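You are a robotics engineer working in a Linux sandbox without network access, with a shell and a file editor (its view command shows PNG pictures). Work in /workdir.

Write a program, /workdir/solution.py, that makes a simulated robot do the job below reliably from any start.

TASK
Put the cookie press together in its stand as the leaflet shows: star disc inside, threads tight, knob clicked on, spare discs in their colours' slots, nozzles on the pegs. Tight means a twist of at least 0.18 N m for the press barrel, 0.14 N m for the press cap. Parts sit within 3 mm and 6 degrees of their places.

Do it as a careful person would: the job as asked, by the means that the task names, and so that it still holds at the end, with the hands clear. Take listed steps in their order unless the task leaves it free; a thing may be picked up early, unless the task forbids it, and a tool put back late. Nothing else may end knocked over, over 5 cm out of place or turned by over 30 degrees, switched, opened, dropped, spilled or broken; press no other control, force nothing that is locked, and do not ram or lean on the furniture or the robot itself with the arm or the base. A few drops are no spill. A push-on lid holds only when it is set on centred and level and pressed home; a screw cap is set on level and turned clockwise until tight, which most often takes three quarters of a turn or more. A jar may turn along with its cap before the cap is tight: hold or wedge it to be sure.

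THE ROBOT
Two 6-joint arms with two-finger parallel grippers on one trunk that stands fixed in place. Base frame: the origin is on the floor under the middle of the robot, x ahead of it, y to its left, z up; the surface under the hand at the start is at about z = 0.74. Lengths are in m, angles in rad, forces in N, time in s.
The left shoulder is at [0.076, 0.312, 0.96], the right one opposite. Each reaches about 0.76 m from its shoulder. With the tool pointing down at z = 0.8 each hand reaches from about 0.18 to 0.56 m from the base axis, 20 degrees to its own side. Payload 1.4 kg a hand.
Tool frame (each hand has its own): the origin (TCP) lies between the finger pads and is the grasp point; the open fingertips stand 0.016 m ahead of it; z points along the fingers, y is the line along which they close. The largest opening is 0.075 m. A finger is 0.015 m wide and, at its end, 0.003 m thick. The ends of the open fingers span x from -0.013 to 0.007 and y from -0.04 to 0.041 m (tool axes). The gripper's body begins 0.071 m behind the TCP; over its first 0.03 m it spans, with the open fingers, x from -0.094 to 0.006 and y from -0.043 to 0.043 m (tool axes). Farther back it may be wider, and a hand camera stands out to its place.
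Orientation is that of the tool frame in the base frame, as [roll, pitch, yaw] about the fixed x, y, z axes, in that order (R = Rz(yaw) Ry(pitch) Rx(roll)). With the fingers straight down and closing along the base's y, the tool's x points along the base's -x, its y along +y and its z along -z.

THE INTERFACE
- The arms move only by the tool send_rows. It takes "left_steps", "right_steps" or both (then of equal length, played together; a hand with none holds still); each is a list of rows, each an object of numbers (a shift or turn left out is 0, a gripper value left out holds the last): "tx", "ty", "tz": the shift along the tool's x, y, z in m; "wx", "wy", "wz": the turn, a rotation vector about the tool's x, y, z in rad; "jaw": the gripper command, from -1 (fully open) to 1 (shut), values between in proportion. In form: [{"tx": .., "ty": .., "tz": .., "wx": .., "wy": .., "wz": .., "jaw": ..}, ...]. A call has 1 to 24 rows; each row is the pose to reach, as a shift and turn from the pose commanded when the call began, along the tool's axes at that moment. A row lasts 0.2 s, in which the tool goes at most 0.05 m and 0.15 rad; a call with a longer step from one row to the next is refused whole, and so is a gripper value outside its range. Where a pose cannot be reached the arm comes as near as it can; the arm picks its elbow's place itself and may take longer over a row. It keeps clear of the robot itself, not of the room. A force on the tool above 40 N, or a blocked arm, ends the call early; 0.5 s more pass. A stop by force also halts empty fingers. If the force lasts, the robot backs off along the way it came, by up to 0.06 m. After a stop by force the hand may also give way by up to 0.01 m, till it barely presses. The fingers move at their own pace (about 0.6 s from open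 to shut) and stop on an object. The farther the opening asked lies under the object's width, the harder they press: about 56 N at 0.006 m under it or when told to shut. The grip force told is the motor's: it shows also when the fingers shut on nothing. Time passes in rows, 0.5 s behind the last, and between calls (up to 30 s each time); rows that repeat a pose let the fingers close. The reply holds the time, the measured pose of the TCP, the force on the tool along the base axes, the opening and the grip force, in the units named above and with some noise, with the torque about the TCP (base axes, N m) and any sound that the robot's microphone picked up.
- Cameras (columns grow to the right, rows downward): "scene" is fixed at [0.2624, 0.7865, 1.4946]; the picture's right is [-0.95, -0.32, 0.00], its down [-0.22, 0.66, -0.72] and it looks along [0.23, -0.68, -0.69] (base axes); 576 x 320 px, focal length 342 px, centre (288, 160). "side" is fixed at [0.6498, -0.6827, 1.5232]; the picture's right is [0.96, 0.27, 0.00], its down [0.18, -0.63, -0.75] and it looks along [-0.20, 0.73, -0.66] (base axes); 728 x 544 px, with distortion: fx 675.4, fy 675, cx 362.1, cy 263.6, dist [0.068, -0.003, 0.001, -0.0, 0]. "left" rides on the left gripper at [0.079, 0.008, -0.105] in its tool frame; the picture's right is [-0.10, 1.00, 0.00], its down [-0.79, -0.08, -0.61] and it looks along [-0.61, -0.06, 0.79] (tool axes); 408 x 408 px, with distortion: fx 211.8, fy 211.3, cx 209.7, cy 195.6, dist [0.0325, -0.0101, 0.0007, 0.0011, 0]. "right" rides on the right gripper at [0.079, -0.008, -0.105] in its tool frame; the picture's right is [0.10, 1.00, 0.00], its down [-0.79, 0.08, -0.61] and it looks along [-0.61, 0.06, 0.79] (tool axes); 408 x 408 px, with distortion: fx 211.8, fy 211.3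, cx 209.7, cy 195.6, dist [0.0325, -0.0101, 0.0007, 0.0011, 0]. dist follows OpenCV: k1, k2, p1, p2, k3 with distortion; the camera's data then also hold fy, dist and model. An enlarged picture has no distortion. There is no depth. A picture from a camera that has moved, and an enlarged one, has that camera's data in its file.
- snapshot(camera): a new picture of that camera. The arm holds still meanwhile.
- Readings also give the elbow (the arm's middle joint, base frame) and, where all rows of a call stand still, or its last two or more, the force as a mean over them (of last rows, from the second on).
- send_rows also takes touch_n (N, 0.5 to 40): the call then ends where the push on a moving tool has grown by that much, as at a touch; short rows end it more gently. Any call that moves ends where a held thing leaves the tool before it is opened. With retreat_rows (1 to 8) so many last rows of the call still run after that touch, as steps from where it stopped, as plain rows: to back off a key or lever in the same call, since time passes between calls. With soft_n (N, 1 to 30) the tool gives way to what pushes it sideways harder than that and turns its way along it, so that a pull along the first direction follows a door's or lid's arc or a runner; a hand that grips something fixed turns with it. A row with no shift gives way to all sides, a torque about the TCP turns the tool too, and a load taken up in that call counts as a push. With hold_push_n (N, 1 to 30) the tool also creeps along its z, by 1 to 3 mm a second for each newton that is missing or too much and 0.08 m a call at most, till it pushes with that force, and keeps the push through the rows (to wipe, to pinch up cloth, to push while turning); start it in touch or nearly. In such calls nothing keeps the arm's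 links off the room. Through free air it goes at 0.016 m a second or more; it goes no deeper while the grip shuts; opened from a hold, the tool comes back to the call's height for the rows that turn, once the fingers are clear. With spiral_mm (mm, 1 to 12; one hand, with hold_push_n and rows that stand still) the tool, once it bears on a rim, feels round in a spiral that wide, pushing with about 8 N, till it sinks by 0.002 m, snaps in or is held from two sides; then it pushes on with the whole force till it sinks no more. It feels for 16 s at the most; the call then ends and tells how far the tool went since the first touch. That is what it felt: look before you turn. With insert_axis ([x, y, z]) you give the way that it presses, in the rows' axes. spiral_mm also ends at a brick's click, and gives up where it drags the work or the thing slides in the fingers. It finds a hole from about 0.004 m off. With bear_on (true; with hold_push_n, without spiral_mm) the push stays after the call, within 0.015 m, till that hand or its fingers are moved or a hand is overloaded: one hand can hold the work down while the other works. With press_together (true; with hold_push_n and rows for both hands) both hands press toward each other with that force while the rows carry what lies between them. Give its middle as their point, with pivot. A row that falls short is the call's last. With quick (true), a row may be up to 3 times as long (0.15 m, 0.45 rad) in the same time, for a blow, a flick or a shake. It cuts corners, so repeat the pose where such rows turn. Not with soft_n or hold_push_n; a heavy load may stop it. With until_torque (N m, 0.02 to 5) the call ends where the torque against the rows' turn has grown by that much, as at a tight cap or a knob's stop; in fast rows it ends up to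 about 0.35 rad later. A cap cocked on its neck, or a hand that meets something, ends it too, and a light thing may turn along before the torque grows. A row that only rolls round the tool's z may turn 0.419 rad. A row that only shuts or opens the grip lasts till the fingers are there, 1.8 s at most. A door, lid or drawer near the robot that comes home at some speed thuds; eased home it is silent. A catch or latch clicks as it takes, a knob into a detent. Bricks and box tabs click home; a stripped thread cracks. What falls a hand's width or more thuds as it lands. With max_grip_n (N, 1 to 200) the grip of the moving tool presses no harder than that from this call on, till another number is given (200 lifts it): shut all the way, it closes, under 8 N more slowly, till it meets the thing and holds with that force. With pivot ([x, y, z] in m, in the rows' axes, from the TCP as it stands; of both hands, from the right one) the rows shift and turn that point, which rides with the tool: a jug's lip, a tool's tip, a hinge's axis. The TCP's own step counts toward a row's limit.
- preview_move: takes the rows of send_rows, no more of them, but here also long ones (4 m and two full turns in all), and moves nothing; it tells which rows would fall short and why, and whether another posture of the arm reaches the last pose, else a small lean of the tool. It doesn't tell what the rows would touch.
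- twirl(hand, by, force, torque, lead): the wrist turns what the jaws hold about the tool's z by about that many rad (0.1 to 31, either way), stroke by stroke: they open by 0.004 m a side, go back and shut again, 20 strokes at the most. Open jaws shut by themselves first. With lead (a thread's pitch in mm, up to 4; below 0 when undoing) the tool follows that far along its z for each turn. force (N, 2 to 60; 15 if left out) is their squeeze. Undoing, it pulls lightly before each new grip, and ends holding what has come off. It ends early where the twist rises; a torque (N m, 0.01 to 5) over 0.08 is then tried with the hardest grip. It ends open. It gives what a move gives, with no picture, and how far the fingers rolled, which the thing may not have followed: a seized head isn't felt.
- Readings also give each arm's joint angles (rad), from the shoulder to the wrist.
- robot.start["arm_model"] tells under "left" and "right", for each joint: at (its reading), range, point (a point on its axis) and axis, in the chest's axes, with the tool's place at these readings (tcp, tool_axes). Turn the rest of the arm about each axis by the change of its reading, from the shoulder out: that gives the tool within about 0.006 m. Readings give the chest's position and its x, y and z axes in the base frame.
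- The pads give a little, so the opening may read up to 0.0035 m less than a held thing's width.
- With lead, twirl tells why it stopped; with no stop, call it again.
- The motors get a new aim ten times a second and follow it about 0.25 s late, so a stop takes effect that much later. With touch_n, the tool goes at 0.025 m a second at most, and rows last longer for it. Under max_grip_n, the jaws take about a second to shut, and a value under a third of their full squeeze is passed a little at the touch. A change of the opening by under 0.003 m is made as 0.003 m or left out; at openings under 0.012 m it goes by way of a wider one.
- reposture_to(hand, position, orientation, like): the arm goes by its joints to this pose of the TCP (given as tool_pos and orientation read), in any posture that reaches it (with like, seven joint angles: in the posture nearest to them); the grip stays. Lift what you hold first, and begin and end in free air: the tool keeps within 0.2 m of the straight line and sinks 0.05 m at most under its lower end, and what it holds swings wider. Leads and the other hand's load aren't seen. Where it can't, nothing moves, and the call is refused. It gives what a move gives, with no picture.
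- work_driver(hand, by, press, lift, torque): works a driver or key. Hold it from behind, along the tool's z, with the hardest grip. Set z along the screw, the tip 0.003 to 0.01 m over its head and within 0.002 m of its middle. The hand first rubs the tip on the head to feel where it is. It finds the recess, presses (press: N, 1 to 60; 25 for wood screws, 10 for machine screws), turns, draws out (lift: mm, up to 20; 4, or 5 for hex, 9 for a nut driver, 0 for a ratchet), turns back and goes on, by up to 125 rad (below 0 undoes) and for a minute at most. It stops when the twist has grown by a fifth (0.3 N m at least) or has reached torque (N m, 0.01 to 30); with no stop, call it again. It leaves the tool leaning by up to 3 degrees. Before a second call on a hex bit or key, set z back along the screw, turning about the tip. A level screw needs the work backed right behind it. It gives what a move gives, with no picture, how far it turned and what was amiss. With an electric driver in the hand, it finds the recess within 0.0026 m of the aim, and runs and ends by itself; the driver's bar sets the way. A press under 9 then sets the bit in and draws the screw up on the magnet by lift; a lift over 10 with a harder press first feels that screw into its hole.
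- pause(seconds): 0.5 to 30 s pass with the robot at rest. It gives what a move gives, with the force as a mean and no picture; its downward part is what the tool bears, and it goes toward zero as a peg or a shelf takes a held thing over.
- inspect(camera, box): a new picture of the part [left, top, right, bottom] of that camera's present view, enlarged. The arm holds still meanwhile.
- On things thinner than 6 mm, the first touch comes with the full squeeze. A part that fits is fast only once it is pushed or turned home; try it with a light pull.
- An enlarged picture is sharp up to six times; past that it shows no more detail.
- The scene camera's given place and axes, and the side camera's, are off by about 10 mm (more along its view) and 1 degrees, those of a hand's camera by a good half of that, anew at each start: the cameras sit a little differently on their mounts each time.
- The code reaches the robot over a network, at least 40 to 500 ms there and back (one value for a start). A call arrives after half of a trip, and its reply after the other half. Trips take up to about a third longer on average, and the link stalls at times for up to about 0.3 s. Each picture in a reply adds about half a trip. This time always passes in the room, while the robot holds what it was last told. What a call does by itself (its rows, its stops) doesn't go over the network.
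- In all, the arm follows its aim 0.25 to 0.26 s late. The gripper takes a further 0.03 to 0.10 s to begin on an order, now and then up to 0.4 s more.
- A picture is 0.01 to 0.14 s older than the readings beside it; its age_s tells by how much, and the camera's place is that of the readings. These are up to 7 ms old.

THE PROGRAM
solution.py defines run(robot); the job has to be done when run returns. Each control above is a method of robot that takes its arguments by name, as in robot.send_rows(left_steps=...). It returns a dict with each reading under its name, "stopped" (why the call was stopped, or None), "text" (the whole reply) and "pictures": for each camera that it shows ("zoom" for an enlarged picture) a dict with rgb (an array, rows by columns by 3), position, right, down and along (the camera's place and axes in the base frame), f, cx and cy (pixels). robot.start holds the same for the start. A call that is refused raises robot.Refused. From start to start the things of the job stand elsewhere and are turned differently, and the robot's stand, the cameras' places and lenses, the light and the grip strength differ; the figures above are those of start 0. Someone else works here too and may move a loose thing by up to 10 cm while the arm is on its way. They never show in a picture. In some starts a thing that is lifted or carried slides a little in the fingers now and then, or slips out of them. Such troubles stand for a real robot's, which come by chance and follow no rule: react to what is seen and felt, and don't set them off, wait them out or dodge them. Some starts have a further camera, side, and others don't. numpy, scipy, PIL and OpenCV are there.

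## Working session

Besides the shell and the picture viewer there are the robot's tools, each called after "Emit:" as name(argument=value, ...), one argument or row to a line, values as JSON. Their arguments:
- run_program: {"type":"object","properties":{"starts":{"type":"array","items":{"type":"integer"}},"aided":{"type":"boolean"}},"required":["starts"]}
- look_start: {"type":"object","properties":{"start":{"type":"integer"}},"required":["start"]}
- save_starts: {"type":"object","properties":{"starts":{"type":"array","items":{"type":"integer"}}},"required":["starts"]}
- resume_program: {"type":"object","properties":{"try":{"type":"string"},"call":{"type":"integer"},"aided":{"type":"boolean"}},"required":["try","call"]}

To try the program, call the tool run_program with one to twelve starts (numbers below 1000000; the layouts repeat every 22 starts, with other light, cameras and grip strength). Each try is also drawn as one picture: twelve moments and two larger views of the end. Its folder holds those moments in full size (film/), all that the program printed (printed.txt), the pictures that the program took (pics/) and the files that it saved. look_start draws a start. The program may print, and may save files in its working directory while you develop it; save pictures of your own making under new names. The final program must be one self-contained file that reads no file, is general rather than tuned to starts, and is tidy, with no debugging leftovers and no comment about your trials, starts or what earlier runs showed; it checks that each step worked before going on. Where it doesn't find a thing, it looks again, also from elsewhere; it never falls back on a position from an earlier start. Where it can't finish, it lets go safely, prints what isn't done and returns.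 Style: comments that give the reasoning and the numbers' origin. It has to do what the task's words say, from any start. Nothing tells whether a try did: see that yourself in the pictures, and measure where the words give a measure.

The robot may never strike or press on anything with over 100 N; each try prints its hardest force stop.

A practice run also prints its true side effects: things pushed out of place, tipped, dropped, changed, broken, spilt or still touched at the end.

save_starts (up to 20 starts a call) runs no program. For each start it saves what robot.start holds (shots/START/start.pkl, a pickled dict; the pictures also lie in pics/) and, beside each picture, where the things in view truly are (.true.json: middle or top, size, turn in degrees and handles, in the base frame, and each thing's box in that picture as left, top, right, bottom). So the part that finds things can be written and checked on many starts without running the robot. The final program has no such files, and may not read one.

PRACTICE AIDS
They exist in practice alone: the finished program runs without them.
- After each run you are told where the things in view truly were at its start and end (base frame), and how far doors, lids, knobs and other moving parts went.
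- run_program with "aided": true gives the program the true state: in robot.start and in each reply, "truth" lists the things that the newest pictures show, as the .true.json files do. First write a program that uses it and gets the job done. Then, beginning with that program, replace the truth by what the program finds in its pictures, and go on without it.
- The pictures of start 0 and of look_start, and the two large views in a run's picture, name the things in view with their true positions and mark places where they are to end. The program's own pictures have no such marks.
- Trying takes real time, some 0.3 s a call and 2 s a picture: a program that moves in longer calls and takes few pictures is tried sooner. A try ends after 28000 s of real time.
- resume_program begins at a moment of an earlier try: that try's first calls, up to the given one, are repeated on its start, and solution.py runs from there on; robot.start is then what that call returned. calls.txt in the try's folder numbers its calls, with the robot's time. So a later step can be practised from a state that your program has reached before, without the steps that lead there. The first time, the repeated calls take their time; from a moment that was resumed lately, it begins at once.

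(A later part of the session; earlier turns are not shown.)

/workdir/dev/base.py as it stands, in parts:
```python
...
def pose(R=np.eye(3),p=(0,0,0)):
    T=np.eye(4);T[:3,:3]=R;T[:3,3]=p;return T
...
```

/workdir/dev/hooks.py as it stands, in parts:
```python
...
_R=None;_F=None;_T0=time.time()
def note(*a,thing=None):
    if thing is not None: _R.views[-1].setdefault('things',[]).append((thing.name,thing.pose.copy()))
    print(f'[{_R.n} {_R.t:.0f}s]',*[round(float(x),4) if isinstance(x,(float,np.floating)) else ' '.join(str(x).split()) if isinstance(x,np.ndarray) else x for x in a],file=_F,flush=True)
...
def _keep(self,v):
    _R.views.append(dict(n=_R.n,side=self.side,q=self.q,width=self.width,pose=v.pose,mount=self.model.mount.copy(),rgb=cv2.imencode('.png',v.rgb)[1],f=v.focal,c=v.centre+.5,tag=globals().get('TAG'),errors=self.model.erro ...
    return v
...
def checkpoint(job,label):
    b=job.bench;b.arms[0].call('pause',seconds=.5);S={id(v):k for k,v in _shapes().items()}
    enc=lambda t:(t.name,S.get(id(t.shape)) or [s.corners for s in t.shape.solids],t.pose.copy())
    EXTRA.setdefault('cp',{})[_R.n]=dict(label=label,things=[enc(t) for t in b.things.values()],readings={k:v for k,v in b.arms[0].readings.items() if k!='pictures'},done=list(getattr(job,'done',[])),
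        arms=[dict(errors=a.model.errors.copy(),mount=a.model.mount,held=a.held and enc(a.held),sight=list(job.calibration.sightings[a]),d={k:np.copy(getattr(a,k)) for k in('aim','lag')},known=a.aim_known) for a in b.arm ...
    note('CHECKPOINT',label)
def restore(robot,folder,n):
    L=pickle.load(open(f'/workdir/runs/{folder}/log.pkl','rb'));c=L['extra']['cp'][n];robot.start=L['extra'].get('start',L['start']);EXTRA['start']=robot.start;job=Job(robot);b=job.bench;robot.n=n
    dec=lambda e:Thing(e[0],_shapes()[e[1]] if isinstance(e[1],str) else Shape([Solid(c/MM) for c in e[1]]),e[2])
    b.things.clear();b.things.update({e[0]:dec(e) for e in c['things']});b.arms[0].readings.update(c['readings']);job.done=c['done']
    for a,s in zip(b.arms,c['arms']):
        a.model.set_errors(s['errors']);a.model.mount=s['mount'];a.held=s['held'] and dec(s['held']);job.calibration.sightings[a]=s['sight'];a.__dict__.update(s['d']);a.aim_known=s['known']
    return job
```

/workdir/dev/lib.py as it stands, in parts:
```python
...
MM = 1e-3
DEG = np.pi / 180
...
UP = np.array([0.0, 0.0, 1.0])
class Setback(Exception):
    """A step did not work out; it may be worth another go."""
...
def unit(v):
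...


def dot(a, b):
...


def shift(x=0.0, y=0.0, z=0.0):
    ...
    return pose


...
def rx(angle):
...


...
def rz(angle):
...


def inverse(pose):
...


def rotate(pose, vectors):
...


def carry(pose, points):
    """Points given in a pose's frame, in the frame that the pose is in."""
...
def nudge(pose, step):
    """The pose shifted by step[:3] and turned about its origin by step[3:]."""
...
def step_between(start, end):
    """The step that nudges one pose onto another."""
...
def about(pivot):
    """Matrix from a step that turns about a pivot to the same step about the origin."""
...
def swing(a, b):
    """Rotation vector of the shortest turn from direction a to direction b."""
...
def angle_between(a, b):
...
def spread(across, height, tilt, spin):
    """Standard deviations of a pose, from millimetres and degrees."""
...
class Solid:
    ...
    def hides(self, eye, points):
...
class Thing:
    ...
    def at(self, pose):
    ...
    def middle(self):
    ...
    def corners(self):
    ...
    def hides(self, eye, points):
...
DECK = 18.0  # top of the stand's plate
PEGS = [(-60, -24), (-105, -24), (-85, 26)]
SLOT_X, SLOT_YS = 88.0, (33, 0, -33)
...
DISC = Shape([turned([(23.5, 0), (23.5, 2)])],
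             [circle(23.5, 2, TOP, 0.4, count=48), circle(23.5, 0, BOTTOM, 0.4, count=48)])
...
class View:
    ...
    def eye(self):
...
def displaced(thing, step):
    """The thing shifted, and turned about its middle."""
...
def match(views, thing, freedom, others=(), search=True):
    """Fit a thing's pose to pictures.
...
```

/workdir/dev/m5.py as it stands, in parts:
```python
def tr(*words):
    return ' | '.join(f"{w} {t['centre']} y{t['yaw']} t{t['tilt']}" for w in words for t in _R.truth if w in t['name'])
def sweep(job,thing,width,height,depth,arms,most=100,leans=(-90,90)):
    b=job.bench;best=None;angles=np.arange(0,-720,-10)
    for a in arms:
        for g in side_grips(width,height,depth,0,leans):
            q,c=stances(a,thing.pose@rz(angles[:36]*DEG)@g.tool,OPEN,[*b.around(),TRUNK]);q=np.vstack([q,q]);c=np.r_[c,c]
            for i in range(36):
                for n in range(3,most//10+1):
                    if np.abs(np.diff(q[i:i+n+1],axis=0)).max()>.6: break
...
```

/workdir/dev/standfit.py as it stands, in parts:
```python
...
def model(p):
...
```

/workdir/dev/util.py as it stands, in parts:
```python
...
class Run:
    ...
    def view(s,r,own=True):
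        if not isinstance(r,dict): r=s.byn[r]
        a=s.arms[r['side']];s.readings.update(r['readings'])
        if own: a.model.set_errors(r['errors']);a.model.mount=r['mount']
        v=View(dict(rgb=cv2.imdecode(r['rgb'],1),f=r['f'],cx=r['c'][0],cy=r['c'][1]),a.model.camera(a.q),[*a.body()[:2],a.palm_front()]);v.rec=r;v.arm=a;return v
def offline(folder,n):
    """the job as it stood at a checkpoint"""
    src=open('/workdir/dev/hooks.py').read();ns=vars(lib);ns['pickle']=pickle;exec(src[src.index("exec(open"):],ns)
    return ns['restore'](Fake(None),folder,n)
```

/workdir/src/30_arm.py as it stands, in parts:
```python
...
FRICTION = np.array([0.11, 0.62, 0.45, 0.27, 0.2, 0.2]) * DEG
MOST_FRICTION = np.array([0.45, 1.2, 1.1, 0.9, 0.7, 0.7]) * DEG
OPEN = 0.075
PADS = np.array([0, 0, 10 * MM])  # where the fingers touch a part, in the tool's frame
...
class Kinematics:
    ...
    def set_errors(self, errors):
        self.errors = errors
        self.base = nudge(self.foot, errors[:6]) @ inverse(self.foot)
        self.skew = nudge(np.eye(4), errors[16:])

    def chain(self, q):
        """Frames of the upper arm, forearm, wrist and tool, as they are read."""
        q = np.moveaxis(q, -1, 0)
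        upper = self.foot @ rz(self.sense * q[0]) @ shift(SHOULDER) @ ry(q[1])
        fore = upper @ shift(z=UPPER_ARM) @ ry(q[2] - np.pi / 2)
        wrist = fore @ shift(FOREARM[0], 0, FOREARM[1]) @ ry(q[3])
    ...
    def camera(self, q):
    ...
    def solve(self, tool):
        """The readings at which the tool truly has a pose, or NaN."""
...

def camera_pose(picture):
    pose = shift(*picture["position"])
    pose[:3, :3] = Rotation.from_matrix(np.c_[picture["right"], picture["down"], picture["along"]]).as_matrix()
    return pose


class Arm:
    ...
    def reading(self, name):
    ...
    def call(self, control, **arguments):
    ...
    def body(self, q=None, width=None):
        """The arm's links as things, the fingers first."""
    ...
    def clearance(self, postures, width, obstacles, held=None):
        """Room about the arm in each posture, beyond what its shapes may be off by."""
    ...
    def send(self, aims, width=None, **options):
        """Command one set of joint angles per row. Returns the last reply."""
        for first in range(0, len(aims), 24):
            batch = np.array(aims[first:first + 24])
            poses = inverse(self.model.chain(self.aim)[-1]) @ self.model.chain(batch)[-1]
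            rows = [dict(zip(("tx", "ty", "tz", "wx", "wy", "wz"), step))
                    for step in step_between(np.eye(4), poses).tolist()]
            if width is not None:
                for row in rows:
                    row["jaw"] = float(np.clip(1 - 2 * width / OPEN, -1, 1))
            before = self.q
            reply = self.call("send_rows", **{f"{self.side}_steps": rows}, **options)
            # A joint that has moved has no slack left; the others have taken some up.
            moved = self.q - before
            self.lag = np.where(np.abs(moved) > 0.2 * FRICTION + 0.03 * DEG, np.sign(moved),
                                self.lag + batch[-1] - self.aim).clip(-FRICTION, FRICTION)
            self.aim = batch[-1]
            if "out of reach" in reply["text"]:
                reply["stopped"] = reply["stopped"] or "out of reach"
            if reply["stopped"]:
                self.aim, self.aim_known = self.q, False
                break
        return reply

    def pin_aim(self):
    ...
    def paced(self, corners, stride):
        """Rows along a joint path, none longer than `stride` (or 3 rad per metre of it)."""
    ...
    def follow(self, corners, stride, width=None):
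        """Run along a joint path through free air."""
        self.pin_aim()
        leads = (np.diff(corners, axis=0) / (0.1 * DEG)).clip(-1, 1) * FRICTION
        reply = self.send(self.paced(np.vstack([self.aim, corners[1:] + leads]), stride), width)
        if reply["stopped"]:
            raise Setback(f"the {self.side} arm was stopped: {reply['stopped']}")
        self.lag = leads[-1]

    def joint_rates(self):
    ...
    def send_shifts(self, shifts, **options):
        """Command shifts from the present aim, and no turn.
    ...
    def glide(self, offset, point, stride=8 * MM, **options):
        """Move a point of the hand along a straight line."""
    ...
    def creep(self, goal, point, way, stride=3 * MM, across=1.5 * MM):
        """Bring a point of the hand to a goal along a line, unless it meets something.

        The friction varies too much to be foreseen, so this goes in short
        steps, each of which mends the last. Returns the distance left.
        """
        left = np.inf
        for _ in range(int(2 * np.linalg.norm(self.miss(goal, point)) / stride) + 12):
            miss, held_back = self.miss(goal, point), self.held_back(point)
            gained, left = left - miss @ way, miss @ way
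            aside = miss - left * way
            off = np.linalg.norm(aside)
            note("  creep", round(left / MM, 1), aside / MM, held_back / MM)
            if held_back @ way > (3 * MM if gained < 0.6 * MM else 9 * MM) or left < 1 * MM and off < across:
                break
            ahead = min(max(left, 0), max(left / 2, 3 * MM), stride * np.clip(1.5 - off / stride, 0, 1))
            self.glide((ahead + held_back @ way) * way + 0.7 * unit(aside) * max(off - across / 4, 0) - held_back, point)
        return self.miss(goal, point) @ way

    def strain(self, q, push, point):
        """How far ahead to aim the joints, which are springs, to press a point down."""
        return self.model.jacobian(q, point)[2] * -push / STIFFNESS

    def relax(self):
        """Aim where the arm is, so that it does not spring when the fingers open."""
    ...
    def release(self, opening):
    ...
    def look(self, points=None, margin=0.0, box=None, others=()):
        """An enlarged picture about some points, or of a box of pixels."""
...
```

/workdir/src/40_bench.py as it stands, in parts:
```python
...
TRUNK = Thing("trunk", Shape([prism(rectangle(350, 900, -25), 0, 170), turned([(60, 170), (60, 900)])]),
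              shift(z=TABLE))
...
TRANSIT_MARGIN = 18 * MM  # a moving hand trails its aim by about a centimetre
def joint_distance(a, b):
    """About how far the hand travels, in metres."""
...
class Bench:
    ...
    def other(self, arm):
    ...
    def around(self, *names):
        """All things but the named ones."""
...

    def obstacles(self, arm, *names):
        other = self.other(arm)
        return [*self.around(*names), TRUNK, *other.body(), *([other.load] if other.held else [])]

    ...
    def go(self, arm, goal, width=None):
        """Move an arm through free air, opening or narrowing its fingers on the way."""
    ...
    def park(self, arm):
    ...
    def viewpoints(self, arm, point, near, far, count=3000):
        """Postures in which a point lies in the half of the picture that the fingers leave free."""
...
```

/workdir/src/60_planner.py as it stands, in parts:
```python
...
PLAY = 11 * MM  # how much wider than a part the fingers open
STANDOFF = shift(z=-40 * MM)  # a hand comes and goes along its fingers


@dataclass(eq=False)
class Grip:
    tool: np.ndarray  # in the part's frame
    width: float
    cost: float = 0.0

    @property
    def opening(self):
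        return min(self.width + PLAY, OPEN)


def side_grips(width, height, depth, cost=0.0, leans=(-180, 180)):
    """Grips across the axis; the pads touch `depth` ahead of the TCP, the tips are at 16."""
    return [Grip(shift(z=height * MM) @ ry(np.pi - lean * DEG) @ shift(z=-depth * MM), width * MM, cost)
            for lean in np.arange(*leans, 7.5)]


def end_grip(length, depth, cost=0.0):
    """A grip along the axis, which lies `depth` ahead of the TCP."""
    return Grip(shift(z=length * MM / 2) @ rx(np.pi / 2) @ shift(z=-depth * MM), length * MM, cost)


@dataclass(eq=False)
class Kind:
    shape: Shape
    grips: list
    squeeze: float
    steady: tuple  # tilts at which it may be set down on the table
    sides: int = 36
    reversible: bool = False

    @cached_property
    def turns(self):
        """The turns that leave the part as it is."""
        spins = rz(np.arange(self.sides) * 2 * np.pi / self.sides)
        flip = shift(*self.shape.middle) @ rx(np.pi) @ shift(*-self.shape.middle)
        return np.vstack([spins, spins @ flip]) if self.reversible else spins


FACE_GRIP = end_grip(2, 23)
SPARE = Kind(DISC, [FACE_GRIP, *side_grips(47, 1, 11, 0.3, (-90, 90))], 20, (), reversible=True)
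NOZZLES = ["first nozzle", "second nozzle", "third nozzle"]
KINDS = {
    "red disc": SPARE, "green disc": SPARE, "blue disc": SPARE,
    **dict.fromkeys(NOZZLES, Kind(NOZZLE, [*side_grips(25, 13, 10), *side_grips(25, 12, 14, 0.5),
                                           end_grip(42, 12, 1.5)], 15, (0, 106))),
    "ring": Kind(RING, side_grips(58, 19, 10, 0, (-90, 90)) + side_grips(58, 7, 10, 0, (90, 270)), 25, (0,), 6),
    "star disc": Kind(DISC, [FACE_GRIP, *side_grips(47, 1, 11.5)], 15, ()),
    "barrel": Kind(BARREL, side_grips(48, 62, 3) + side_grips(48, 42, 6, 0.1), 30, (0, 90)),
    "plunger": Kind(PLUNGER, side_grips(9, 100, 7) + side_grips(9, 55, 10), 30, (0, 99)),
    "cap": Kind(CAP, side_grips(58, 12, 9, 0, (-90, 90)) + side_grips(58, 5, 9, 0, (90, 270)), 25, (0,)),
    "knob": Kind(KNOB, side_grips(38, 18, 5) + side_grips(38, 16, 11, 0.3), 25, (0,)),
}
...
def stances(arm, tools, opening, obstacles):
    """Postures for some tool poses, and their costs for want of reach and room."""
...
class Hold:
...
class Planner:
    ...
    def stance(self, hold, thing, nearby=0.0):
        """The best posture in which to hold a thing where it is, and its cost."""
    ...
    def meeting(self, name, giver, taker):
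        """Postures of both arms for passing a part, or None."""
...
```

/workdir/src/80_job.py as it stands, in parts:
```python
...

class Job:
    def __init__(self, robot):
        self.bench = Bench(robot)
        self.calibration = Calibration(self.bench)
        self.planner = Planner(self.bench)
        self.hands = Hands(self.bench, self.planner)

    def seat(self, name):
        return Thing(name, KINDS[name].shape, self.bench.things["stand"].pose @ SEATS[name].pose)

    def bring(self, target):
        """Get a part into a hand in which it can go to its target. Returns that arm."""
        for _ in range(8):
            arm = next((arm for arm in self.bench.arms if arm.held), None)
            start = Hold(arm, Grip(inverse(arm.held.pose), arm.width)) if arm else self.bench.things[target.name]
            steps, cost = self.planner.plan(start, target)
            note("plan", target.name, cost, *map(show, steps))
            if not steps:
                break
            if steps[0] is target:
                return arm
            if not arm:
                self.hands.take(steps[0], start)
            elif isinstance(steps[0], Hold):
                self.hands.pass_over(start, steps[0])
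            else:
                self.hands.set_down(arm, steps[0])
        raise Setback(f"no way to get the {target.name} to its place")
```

```bash
cd /workdir; python3 - <<'E'
import re
def sub(f,a,b,n=1):
    s=open(f).read();assert s.count(a)>=1,(f,a);open(f,'w').write(s.replace(a,b) if n==0 else s.replace(a,b,n))
f='src/30_arm.py'
sub(f,'''            before = self.q
            reply = self.call("send_rows", **{f"{self.side}_steps": rows}, **options)
            # A joint that has moved has no slack left; the others have taken some up.
            moved = self.q - before
            self.lag = np.where(np.abs(moved) > 0.2 * FRICTION + 0.03 * DEG, np.sign(moved),
                                self.lag + batch[-1] - self.aim).clip(-FRICTION, FRICTION)
            self.aim = batch[-1]
            if "out of reach" in reply["text"]:
                reply["stopped"] = reply["stopped"] or "out of reach"
            if reply["stopped"]:
                self.aim, self.aim_known = self.q, False
                break
        return reply
''','''            reply = self.call("send_rows", **{f"{self.side}_steps": rows}, **options)
            for aim in batch:
                self.aim, self.lag = aim, (self.lag + aim - self.aim).clip(-FRICTION, FRICTION)
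            if reply["stopped"] or "out of reach" in reply["text"]:
                self.aim, self.aim_known = self.q, False
                raise Setback(f"the {self.side} arm was stopped: {reply['stopped'] or 'out of reach'}")
        return reply
''')
sub(f,'''        leads = (np.diff(corners, axis=0) / (0.1 * DEG)).clip(-1, 1) * FRICTION
        reply = self.send(self.paced(np.vstack([self.aim, corners[1:] + leads]), stride), width)
        if reply["stopped"]:
            raise Setback(f"the {self.side} arm was stopped: {reply['stopped']}")
        self.lag = leads[-1]
''','''        self.send(self.paced(np.vstack([self.aim, leading(corners)]), stride), width)
''')
sub(f,'''def camera_pose(picture):''','''def leading(path):
    """The aims that take the joints along a path, against their friction."""
    return path[1:] + (np.diff(path, axis=0) / (0.07 * DEG)).clip(-1, 1) * FRICTION


def camera_pose(picture):''')
s=open(f).read()
i=s.index('        left = np.inf\n        for _ in range(int(2 * np');j=s.index('    def strain(')
s=s[:i]+'''        nearest, idle = np.inf, 0
        while idle < 6:
            miss, held_back = self.miss(goal, point), self.held_back(point)
            left = miss @ way
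            aside = miss - left * way
            off = np.linalg.norm(aside)
            distance = np.hypot(max(left, 0), off)
            nearest, idle = (distance, 0) if distance < nearest - 0.6 * MM else (nearest, idle + 1)
            note("  creep", round(left / MM, 1), aside / MM, held_back / MM)
            if held_back @ way > (3 * MM if idle else 9 * MM) or left < 1 * MM and off < across:
                break
            ahead = min(max(left, 0), max(left / 2, 3 * MM), stride * np.clip(1.5 - off / stride, 0, 1))
            self.glide((ahead + held_back @ way) * way + 0.7 * unit(aside) * max(off - across / 4, 0) - held_back, point)
        return self.miss(goal, point) @ way

'''+s[j:]
open(f,'w').write(s)
sub(f,'''        self.base = nudge(self.foot, errors[:6]) @ inverse(self.foot)
        self.skew = nudge(np.eye(4), errors[16:])
''','''        self.skew = nudge(np.eye(4), errors[16:])
        self.trim(np.eye(4))

    def trim(self, correction):
        """Correct what the model leaves unexplained, for postures near the present one."""
        self.base = correction @ nudge(self.foot, self.errors[:6]) @ inverse(self.foot)
''')
sub(f,'''OPEN = 0.075''','''FLEX = 0.4 * MM  # m/N by which a pressing hand is read lower than it is
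OPEN = 0.075''')
f='src/40_bench.py'
sub(f,'''    def obstacles(self, arm, *names):''','''    def beside(self, name):
        """All that may hide the named thing, held parts too."""
        return [*self.around(name), *(arm.load for arm in self.arms if arm.held and arm.held.name != name)]

    def obstacles(self, arm, *names):''')
f='src/60_planner.py'
sub(f,'''        return np.vstack([spins, spins @ flip]) if self.reversible else spins
''','''        return np.vstack([spins, spins @ flip]) if self.reversible else spins

    def offset(self, part, goal):
        """The shortest step, about its middle, that lays a part on a goal."""
        goals = goal.pose @ self.turns
        turns = swing(part.axis, goals[:, :3, 2]) if self.sides > 6 else step_between(part.pose, goals)[:, 3:]
        return np.r_[goal.middle - part.middle, turns[dot(turns, turns).argmin()]]
''')
sub(f,'side_grips(9, 55, 10), 30,','side_grips(9, 55, 10), 50,')
sub(f,'side_grips(38, 16, 11, 0.3), 25,','side_grips(38, 16, 11, 0.3), 45,')
E
cat > src/65_eyes.py <<'E'
# --------------------------------------------------------------------------
# Close looks, to guide the hands.
# --------------------------------------------------------------------------

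class Eyes:
    def __init__(self, bench):
        self.bench = bench

    def spot(self, arms, thing, freedom, margin=8 * MM, points=None):
        """Look at a thing from where the arms are. Returns it at its fitted pose."""
        points = thing.corners if points is None else points
        views = [arm.look(points, margin, others=self.bench.other(arm).body()) for arm in arms]
        found = match(views, thing, freedom, self.bench.beside(thing.name))
        note("spot", thing.name, len(arms), found.score, found.count, step_between(thing.pose, found.thing.pose) / spread(1, 1, 1, 1), thing=found.thing, views=len(arms))
        if found.score < 0.4:
            raise Setback(f"the {thing.name} is not where it should be")
        return found.thing

    def check_load(self, arm, arms=None):
        """See how the part sits in the fingers; it can slide and pivot between the pads."""
        load = arm.load
        wobble = 4 if load.shape is DISC and arm.width > 0.02 else 1.5  # a disc held by its rim
        freedom = np.kron(np.eye(2), arm.tool[:3, :3]) * np.r_[3 * MM, 1 * MM, 3 * MM, np.radians([wobble, 6, wobble])]
        load = self.spot(arms or [arm], load, about(carry(arm.tool, PADS) - load.middle) @ freedom)
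        arm.held = load.at(inverse(arm.tool) @ load.pose)

    def register(self, arm, point):
        """Trim an arm's model so that it sees the stand, near a point, right where it is."""
        stand = self.bench.things["stand"]
        point = np.r_[point[:2], stand.middle[2]]
        arm.model.trim(np.eye(4))
        seen = self.spot([arm], stand, about(point - stand.middle) * spread(2.5, 2, 0.4, 0.6), 0.08, point[None])
        arm.model.trim(stand.pose @ inverse(seen.pose))

    def second_opinion(self, arm, goal, postures):
        """Bring the other camera to watch from the side. Returns the arms that can see."""
        helper = self.bench.other(arm)
        point = (goal.middle + arm.load.middle) / 2
        links = [link for q in postures for link in arm.body(q)]
        choice = self.bench.viewpoints(helper, point - 0.02 * UP, 0.22, 0.34, 8000)
        choice = choice[helper.clearance(choice, OPEN, links) > TRANSIT_MARGIN]
        eyes = helper.model.camera(choice)[:, :3, 3]
        crosswise = np.abs(np.cross(unit(eyes - point), unit(arm.model.camera(arm.q)[:3, 3] - point))[:, 2])
        merit = crosswise - np.linalg.norm(eyes - point, axis=1) - 0.3 * joint_distance(choice, helper.home)
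        for i in np.argsort(-merit)[:60]:
            if np.any([link.hides(eyes[i], arm.load.corners) for link in arm.body()], axis=0).mean() < 0.3:
                self.bench.go(helper, choice[i], 0.0)
                return [arm, helper]
        return [arm]


E
cat > src/70_hands.py <<'E'
# --------------------------------------------------------------------------
# Handling: taking, passing, lowering, pressing and screwing.
# --------------------------------------------------------------------------

NOTCH = 8 * DEG  # a thread is turned in such steps, so that its stop is felt in time


class Hands:
    def __init__(self, bench, planner, eyes):
        self.bench, self.planner, self.eyes = bench, planner, eyes

    def close_on(self, hold, thing, tool):
        """Come up to a part, see where it is, and shut the fingers on it."""
        arm, grip, kind = hold.arm, hold.grip, KINDS[thing.name]
        self.bench.go(arm, arm.model.solve(tool @ STANDOFF), grip.opening)
        for short, stride, doubt in ((25 * MM, 8 * MM, spread(5, 2.5, 2, 5)), (0, 4 * MM, spread(1.5, 1.5, 1, 1))):
            seen = displaced(thing, kind.offset(thing, self.eyes.spot([arm], thing, doubt, 12 * MM)))
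            thing, tool = seen, seen.pose @ inverse(thing.pose) @ tool
            if np.linalg.norm(step_between(arm.tool, tool)[3:]) > 2.5 * DEG:
                arm.follow(np.array([arm.q, arm.model.solve(tool @ STANDOFF)]), 0.015)
            if arm.creep(tool @ shift(z=-short), PADS, tool[:3, 2], stride) > 4 * MM:
                raise Setback(f"the fingers met something at the {thing.name}")
        arm.grip(kind.squeeze)
        note("gripped", arm.width, grip.width, arm.reading("gripper_force"))
        if not max(grip.width - 4.5 * MM, 0.5 * MM) < arm.width < grip.width + 2.5 * MM:
            arm.release(grip.opening)
            raise Setback(f"the fingers missed the {thing.name}")
        arm.held = thing.at(inverse(tool) @ thing.pose)

    def take(self, hold, thing):
        arm = hold.arm
        self.bench.park(self.bench.other(arm))
        arm.model.trim(np.eye(4))
        self.close_on(hold, thing, arm.model.tool(self.planner.stance(hold, thing)[0]))
        del self.bench.things[thing.name]
        arm.glide(0.03 * UP, PADS)
        self.eyes.check_load(arm)

    def let_go(self, arm):
        """Open the fingers a little and draw them back."""
        arm.relax()
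        arm.release(min(arm.width + PLAY, OPEN))
        arm.glide(rotate(arm.tool, STANDOFF[:3, 3]), PADS)

    def pass_over(self, giver, taker):
        postures = self.planner.meeting(giver.arm.held.name, giver, taker)
        self.bench.go(giver.arm, postures[0])
        grip = inverse(giver.arm.model.tool(postures[0]) @ giver.arm.held.pose) @ taker.arm.model.tool(postures[1])
        self.eyes.check_load(giver.arm)
        self.close_on(taker, giver.arm.load, giver.arm.load.pose @ grip)
        self.let_go(giver.arm)
        self.bench.park(giver.arm)
        self.eyes.check_load(taker.arm)

    def line_up(self, arm, goal, entry, guide):
        """Hold the part just over where it goes in. Returns the tool's goal and the part's leading point."""
        self.bench.park(self.bench.other(arm))
        posture, _ = self.planner.stance(Hold(arm, Grip(inverse(arm.held.pose), arm.width)), goal)
        self.bench.go(arm, arm.model.solve(shift(z=entry + 0.018) @ arm.model.tool(posture)))
        self.watchers = self.eyes.second_opinion(arm, goal, [arm.q, posture])
        lowest = np.r_[goal.middle[:2], goal.corners[:, 2].min()]
        for attempt in range(5):
            for watcher in self.watchers if attempt == 0 else [arm]:
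                self.eyes.register(watcher, goal.middle)
            aside = np.zeros(3)
            if guide:  # the part that it meets has some play
                seen = self.eyes.spot(self.watchers, guide, spread(1, 1, 1, 2))
                aside[:2] = (carry(seen.pose @ inverse(guide.pose), lowest + entry * UP) - lowest)[:2]
            self.eyes.check_load(arm, self.watchers)
            step = KINDS[goal.name].offset(arm.load, goal.at(shift(*aside) @ goal.pose))
            tool = displaced(arm.load, step).pose @ inverse(arm.held.pose)
            point = carry(inverse(tool), lowest + aside)
            note("askew", step / spread(1, 1, 1, 1), tr(goal.name))
            if np.linalg.norm(step[3:]) > (1.3 + 0.5 * attempt) * DEG:
                self.bench.go(arm, arm.model.solve(shift(z=entry + 0.012) @ tool))
            elif attempt and np.linalg.norm(arm.miss(tool, point)[:2]) < 1 * MM:
                break
            arm.creep(shift(z=entry + 3 * MM) @ tool, point, -UP, 8 * MM, 0.8 * MM)
        return tool, point

    def press(self, arm, tool, point, most, beyond):
        """Push the part straight down from where it is, the harder the more it sticks.

        Ends at a click, `beyond` the goal, or when `most` newtons don't move it.
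        Returns whether it clicked.
        """
        tool = shift(*-arm.miss(tool, point)[:2]) @ tool
        push, left, clicked = 0, -arm.miss(tool, point)[2], False
        while push <= most and left > -beyond and not clicked:
            path = arm.model.solve(shift(z=-arm.miss(tool, point)[2] - np.array([0, 3 * MM])) @ tool)
            aim = leading(path)[0] + arm.strain(path[1], push, point)
            clicked = "click" in arm.send(arm.paced(np.array([arm.aim, aim]), 0.01))["text"]
            before, left = left, FLEX * push - arm.miss(tool, point)[2]
            note("  push", push, left / MM, -arm.miss(tool, point) / MM, step_between(tool, arm.tool)[3:] / DEG, arm.reading("wrist_force"))
            push += 2 if before - left < 1 * MM else -1 if before - left > 6 * MM and push else 0
        arm.send(arm.paced(np.array([arm.aim, arm.model.solve(shift(z=left) @ tool)]), 0.01))
        return clicked

    def lower(self, arm, tool, point, entry, push):
        """Lower the part into its seat; where it catches on a rim, feel round for the way in."""
        for radius in (0, 4 * MM, 8 * MM):
            if radius:
                angles = np.arange(1, 25) * np.pi / 3.5
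                sway = np.c_[np.cos(angles), np.sin(angles)] * radius * np.sin(np.linspace(0.2, np.pi, 24))[:, None]
                arm.send_shifts(np.c_[sway, np.full(24, -2 * MM)])
            arm.creep(shift(z=entry) @ tool, point, -UP)
            clicked = self.press(arm, tool, point, push, 3 * MM)
            note("lowered", -arm.miss(tool, point) / MM, clicked)
            if clicked or -arm.miss(tool, point)[2] < 2 * MM:
                return clicked
        raise Setback(f"the {arm.held.name} does not go in")

    def set_down(self, arm, target):
        tool = arm.model.tool(self.planner.stance(Hold(arm, Grip(inverse(arm.held.pose), arm.width)), target)[0])
        self.bench.go(arm, arm.model.solve(shift(z=0.02) @ tool))
        arm.creep(shift(z=-6 * MM) @ tool, PADS, -UP)
        self.bench.things[target.name] = arm.load
        self.let_go(arm)

    def stroke(self, arm, path, limits=None):
        """Turn notch by notch till the twist passes its limits. Returns the twists read."""
        twists = []
        for k in range(len(path) // 2):
            # A light push makes the thread take hold.
            arm.send(leading(path[2 * k:2 * k + 3]) + arm.strain(path[2 * k], 0 if limits is None else 2, PADS))
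            twists.append(arm.reading("torque")[2])
            note("  twist", twists[-1], arm.miss(arm.model.tool(path[2 * k + 2]), PADS) / MM, arm.reading("wrist_force"), fresh(arm, "barrel", "cap", "ring") if limits is not None and twists[-1] > limits[k] - 0.17 else "")
            if limits is not None and twists[-1] > limits[k]:
                break
        return np.array(twists)

    def screw(self, thing, grips, twist):
        """Turn a part clockwise, stroke by stroke, till it resists with a twist."""
        arm, tools = self.planner.sweep(thing, grips)
        self.bench.park(self.bench.other(arm))
        self.bench.go(arm, arm.model.solve(tools[0] @ STANDOFF), OPEN)
        limits = None
        for _ in range(int(1100 * DEG / (len(tools) // 2 * NOTCH)) + 2):  # both threads take two turns
            seen = self.eyes.spot([arm], thing, spread(2, 2, 1.5, 0.1))
            path = arm.model.solve(shift(*seen.middle - thing.middle) @ tools)
            arm.creep(arm.model.tool(path[0]), PADS, tools[0, :3, 2], 8 * MM)
            if limits is None:
                # A stroke with open fingers shows what the joints' friction adds to the
                # reading. The reading is good to 0.05 N m; go twice that beyond.
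                limits = np.full(len(path), np.median(self.stroke(arm, path))) + twist + 0.1
            else:
                arm.grip(30)
                twists = self.stroke(arm, path, limits)
                note("stroke", twists * 10, limits[0], fresh(arm, thing.name, "ring"))
                if twists[-1] > limits[0]:
                    return self.let_go(arm)
                arm.release(OPEN)
            arm.follow(np.vstack([arm.q, path[::4][::-1]]), 0.04)
        raise Setback(f"the {thing.name} does not get tight")


E
python3 - <<'E'
f='/workdir/src/60_planner.py';s=open(f).read()
s=s.replace('''    @cached_property
    def offers(self):''','''    def sweep(self, thing, grips):
        """An arm and its tool's poses, half a notch apart, for a long and easy clockwise stroke."""
        count, options = round(2 * np.pi / NOTCH), []
        for arm, grip in itertools.product(self.bench.arms, grips):
            tools = thing.pose @ rz(-np.arange(3 * count) * NOTCH / 2) @ grip.tool
            postures, costs = stances(arm, tools[:2 * count:2], OPEN, [*self.bench.around(), TRUNK])
            for notches in (6, 10, 14):
                spans = (np.arange(count)[:, None] + np.arange(notches + 1)) % count
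                moves = np.nan_to_num(np.abs(np.diff(postures[spans], axis=1)))
                # The less the big joints move, the less their friction jerks the part.
                totals = costs[spans].max(1) + 7 / notches + 2.5 * moves[..., :3].sum(2).mean(1) + 9 * (moves.max((1, 2)) > 0.5)
                first = totals.argmin()
                options.append((totals[first], arm, tools[2 * first:2 * (first + notches) + 1]))
        cost, arm, tools = min(options, key=lambda option: option[0])
        note("sweep", cost, arm.side, len(tools), angle_between(tools[0, :3, 2], -UP) / DEG)
        if np.isinf(cost):
            raise Setback(f"no hand can turn the {thing.name}")
        return arm, tools

    @cached_property
    def offers(self):''')
s=s.replace('''STANDOFF = shift(z=-40 * MM)  # a hand comes and goes along its fingers
''','''STANDOFF = shift(z=-40 * MM)  # a hand comes and goes along its fingers
NOTCH = 8 * DEG  # a thread is turned in such steps, so that its stop is felt in time
''')
open(f,'w').write(s)
f='/workdir/src/70_hands.py';s=open(f).read()
s=s.replace('''NOTCH = 8 * DEG  # a thread is turned in such steps, so that its stop is felt in time


''','');open(f,'w').write(s)
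f='/workdir/src/80_job.py';s=open(f).read()
i=s.index('@dataclass');j=s.index('class Job')
s=s[:i]+'''@dataclass
class Seat:
    pose: np.ndarray  # in the stand's frame
    entry: float  # mm above its seat at which a part is clear of what it goes into
    guided: float  # mm above its seat from which it is guided, and is pressed instead of steered
    guide: str = None  # the part that it meets first
    push: float = 4  # N; push fits take up to 25
    thread: float = 0  # mm that it sinks by screwing
    twist: float = 0  # N m, from the task
    wrench: list = None  # the grips to screw it by


SEATS = {
    **{f"{colour} disc": Seat(shift(SLOT_X * MM, y * MM, (DECK + 23.5) * MM) @ rx(np.pi / 2) @ shift(z=-MM), 14, 2)
       for colour, y in zip(("red", "blue", "green"), SLOT_YS)},
    **{name: Seat(shift(x * MM, y * MM, DECK * MM), 13, 4) for name, (x, y) in zip(NOZZLES, PEGS)},
    "ring": Seat(shift(z=DECK * MM), 8, 2),
    "star disc": Seat(shift(z=21 * MM), 17, 0, "ring"),
    "barrel": Seat(shift(z=23 * MM), 9, 2, "ring", thread=6, twist=0.18, wrench=side_grips(48, 72, 6, 0, (-90, 90))),
    "plunger": Seat(shift(z=23 * MM), 85, 81, "barrel", push=32),
    "cap": Seat(shift(z=94 * MM), 36, 4, "plunger", thread=6, twist=0.14, wrench=side_grips(58, 9, 9, 0, (-90, 90))),
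    "knob": Seat(shift(z=122 * MM), 14, 9, "plunger", push=32),
}


'''+s[j:]
s=s.replace('''        self.hands = Hands(self.bench, self.planner)
''','''        self.eyes = Eyes(self.bench)
        self.hands = Hands(self.bench, self.planner, self.eyes)
''')
s=s.rstrip()+'''

    def insert(self, name):
        seat = SEATS[name]
        goal = self.seat(name).at(shift(z=seat.thread * MM) @ self.seat(name).pose)
        arm = self.bring(goal)
        tool, point = self.hands.line_up(arm, goal, seat.entry * MM, self.bench.things.get(seat.guide))
        self.hands.lower(arm, tool, point, seat.guided * MM, seat.push)
        self.bench.things[name] = goal
        self.hands.let_go(arm)
        self.eyes.register(arm, goal.middle)
        seen = self.eyes.spot(self.hands.watchers, goal, spread(1.5, 3, 2, 2))
        note("SEATED", name, KINDS[name].offset(goal, seen) / spread(1, 1, 1, 1), tr(name, "stand"))
'''
open(f,'w').write(s)
f='/workdir/dev/hooks.py';s=open(f).read()
s=s.replace('''def note(*a,thing=None):
    if thing is not None: _R.views[-1].setdefault('things',[]).append((thing.name,thing.pose.copy()))''','''def tr(*words):
    al={'red disc':'heart','blue disc':'flower','green disc':'bar disc'};words=[al.get(w,'nozzle' if 'nozzle' in w else w) for w in words]
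    return ' | '.join(f"{w} {t['centre']} y{t['yaw']:.0f} t{t['tilt']}" for w in words for t in _R.truth or [] if w in t['name'])
def fresh(arm,*words):
    if not _R.truth: return ''
    arm.look(box=(0,0,400,400));return tr(*words)
def note(*a,thing=None,views=1):
    if thing is not None:
        for v in _R.views[-views:]: v.setdefault('things',[]).append((thing.name,thing.pose.copy()))''')
s=s.replace("errors=self.model.errors.copy(),truth","errors=self.model.errors.copy(),base=self.model.base.copy(),truth")
s=s.replace("mount=a.model.mount,held","mount=a.model.mount,base=a.model.base,held").replace("a.model.mount=s['mount'];","a.model.mount=s['mount'];a.model.base=s.get('base',a.model.base);")
open(f,'w').write(s)
f='/workdir/dev/util.py';s=open(f).read()
s=s.replace("a.model.mount=r['mount']\n","a.model.mount=r['mount'];a.model.base=r.get('base',a.model.base)\n");open(f,'w').write(s)
E
cat > dev/m6.py <<'E'
def run(robot):
    job=restore(robot,'028_start2',471);b=job.bench;goal=job.seat('plunger');h=job.hands;a=b.arms[1]
    job.eyes.register(a,goal.middle)
    tool=displaced(a.load,KINDS['plunger'].offset(a.load,goal)).pose@inverse(a.held.pose);point=a.held.pose[:3,3]
    h.press(a,tool,point,32,3*MM);note(fresh(a,'plunger','barrel'));b.things['plunger']=goal;h.let_go(a);note(fresh(a,'plunger','barrel'))
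    checkpoint(job,'cap');job.insert('cap');checkpoint(job,'screw cap')
    s=SEATS['cap'];h.screw(b.things['cap'],s.wrench,s.twist);b.things['cap']=job.seat('cap');checkpoint(job,'knob')
    job.insert('knob')
    for a in b.arms: b.park(a)
E
python3 dev/build.py dev/m6.py
```

```text
(no output)
```

Emit:
resume_program(
  try="028_start2",
  call=471,
  aided=true,
)

```text
start 2: the program ran to its end; ended at 951 s after 385 calls; force stops 0; side effects: none; picture: runs/030_start2/film.png
truly, at the start (base frame, m): cookie press stand middle [0.438, 0.05, 0.756], turned 15.0 degrees; six-sided press ring middle [0.473, 0.301, 0.76], turned 95.0 degrees; star disc middle [0.451, -0.26, 0.761], turned 102.0 degrees; heart disc middle [0.501, -0.264, 0.773], turned 82.0 degrees; flower disc middle [0.58, -0.275, 0.773], turned 82.0 degrees; bar disc middle [0.541, -0.269, 0.773], turned 82.0 degrees; press plunger middle [0.624, -0.146, 0.806], turned 73.0 degrees; icing nozzle middle [0.48, 0.369, 0.771], turned -22.0 degrees; icing nozzle middle [0.58, 0.34, 0.771], turned 65.0 degrees; icing nozzle middle [0.525, 0.404, 0.771], turned 83.0 degrees; press barrel middle [0.622, 0.409, 0.774], turned 163.0 degrees; press cap middle [0.583, 0.272, 0.758], turned -86.0 degrees; press knob middle [0.614, -0.302, 0.763], turned 90.0 degrees; plain drying board middle [0.537, 0.352, 0.745], turned -97.0 degrees; striped tea towel middle [0.57, -0.43, 0.763], its own corners [[0.57, -0.462, 0.741], [0.68, -0.37, 0.749], [0.567, -0.375, 0.779], [0.414, -0.519, 0.741]], 21% lying open; slotted drying board middle [0.528, -0.212, 0.752], turned -98.0 degrees
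truly, at the end (base frame, m): cookie press stand middle [0.438, 0.05, 0.756], turned 15.0 degrees; six-sided press ring middle [0.438, 0.05, 0.768], turned 71.0 degrees; heart disc middle [0.501, -0.264, 0.774], turned 82.0 degrees; flower disc middle [0.58, -0.275, 0.774], turned 82.0 degrees; bar disc middle [0.527, 0.04, 0.781], turned 14.0 degrees; press plunger middle [0.437, 0.05, 0.819], turned 104.0 degrees; icing nozzle middle [0.48, 0.369, 0.771], turned -22.0 degrees; icing nozzle middle [0.58, 0.34, 0.771], turned 66.0 degrees; icing nozzle middle [0.525, 0.404, 0.771], turned 83.0 degrees; press barrel middle [0.438, 0.05, 0.805], turned 153.0 degrees; press cap middle [0.438, 0.05, 0.844], turned 31.0 degrees; press knob middle [0.437, 0.05, 0.877], turned 135.0 degrees; plain drying board middle [0.537, 0.352, 0.745], turned -97.0 degrees; striped tea towel middle [0.57, -0.43, 0.763], its own corners [[0.57, -0.462, 0.741], [0.68, -0.37, 0.749], [0.567, -0.375, 0.779], [0.414, -0.519, 0.741]], 21% lying open; slotted drying board middle [0.528, -0.212, 0.752], turned -98.0 degrees
```

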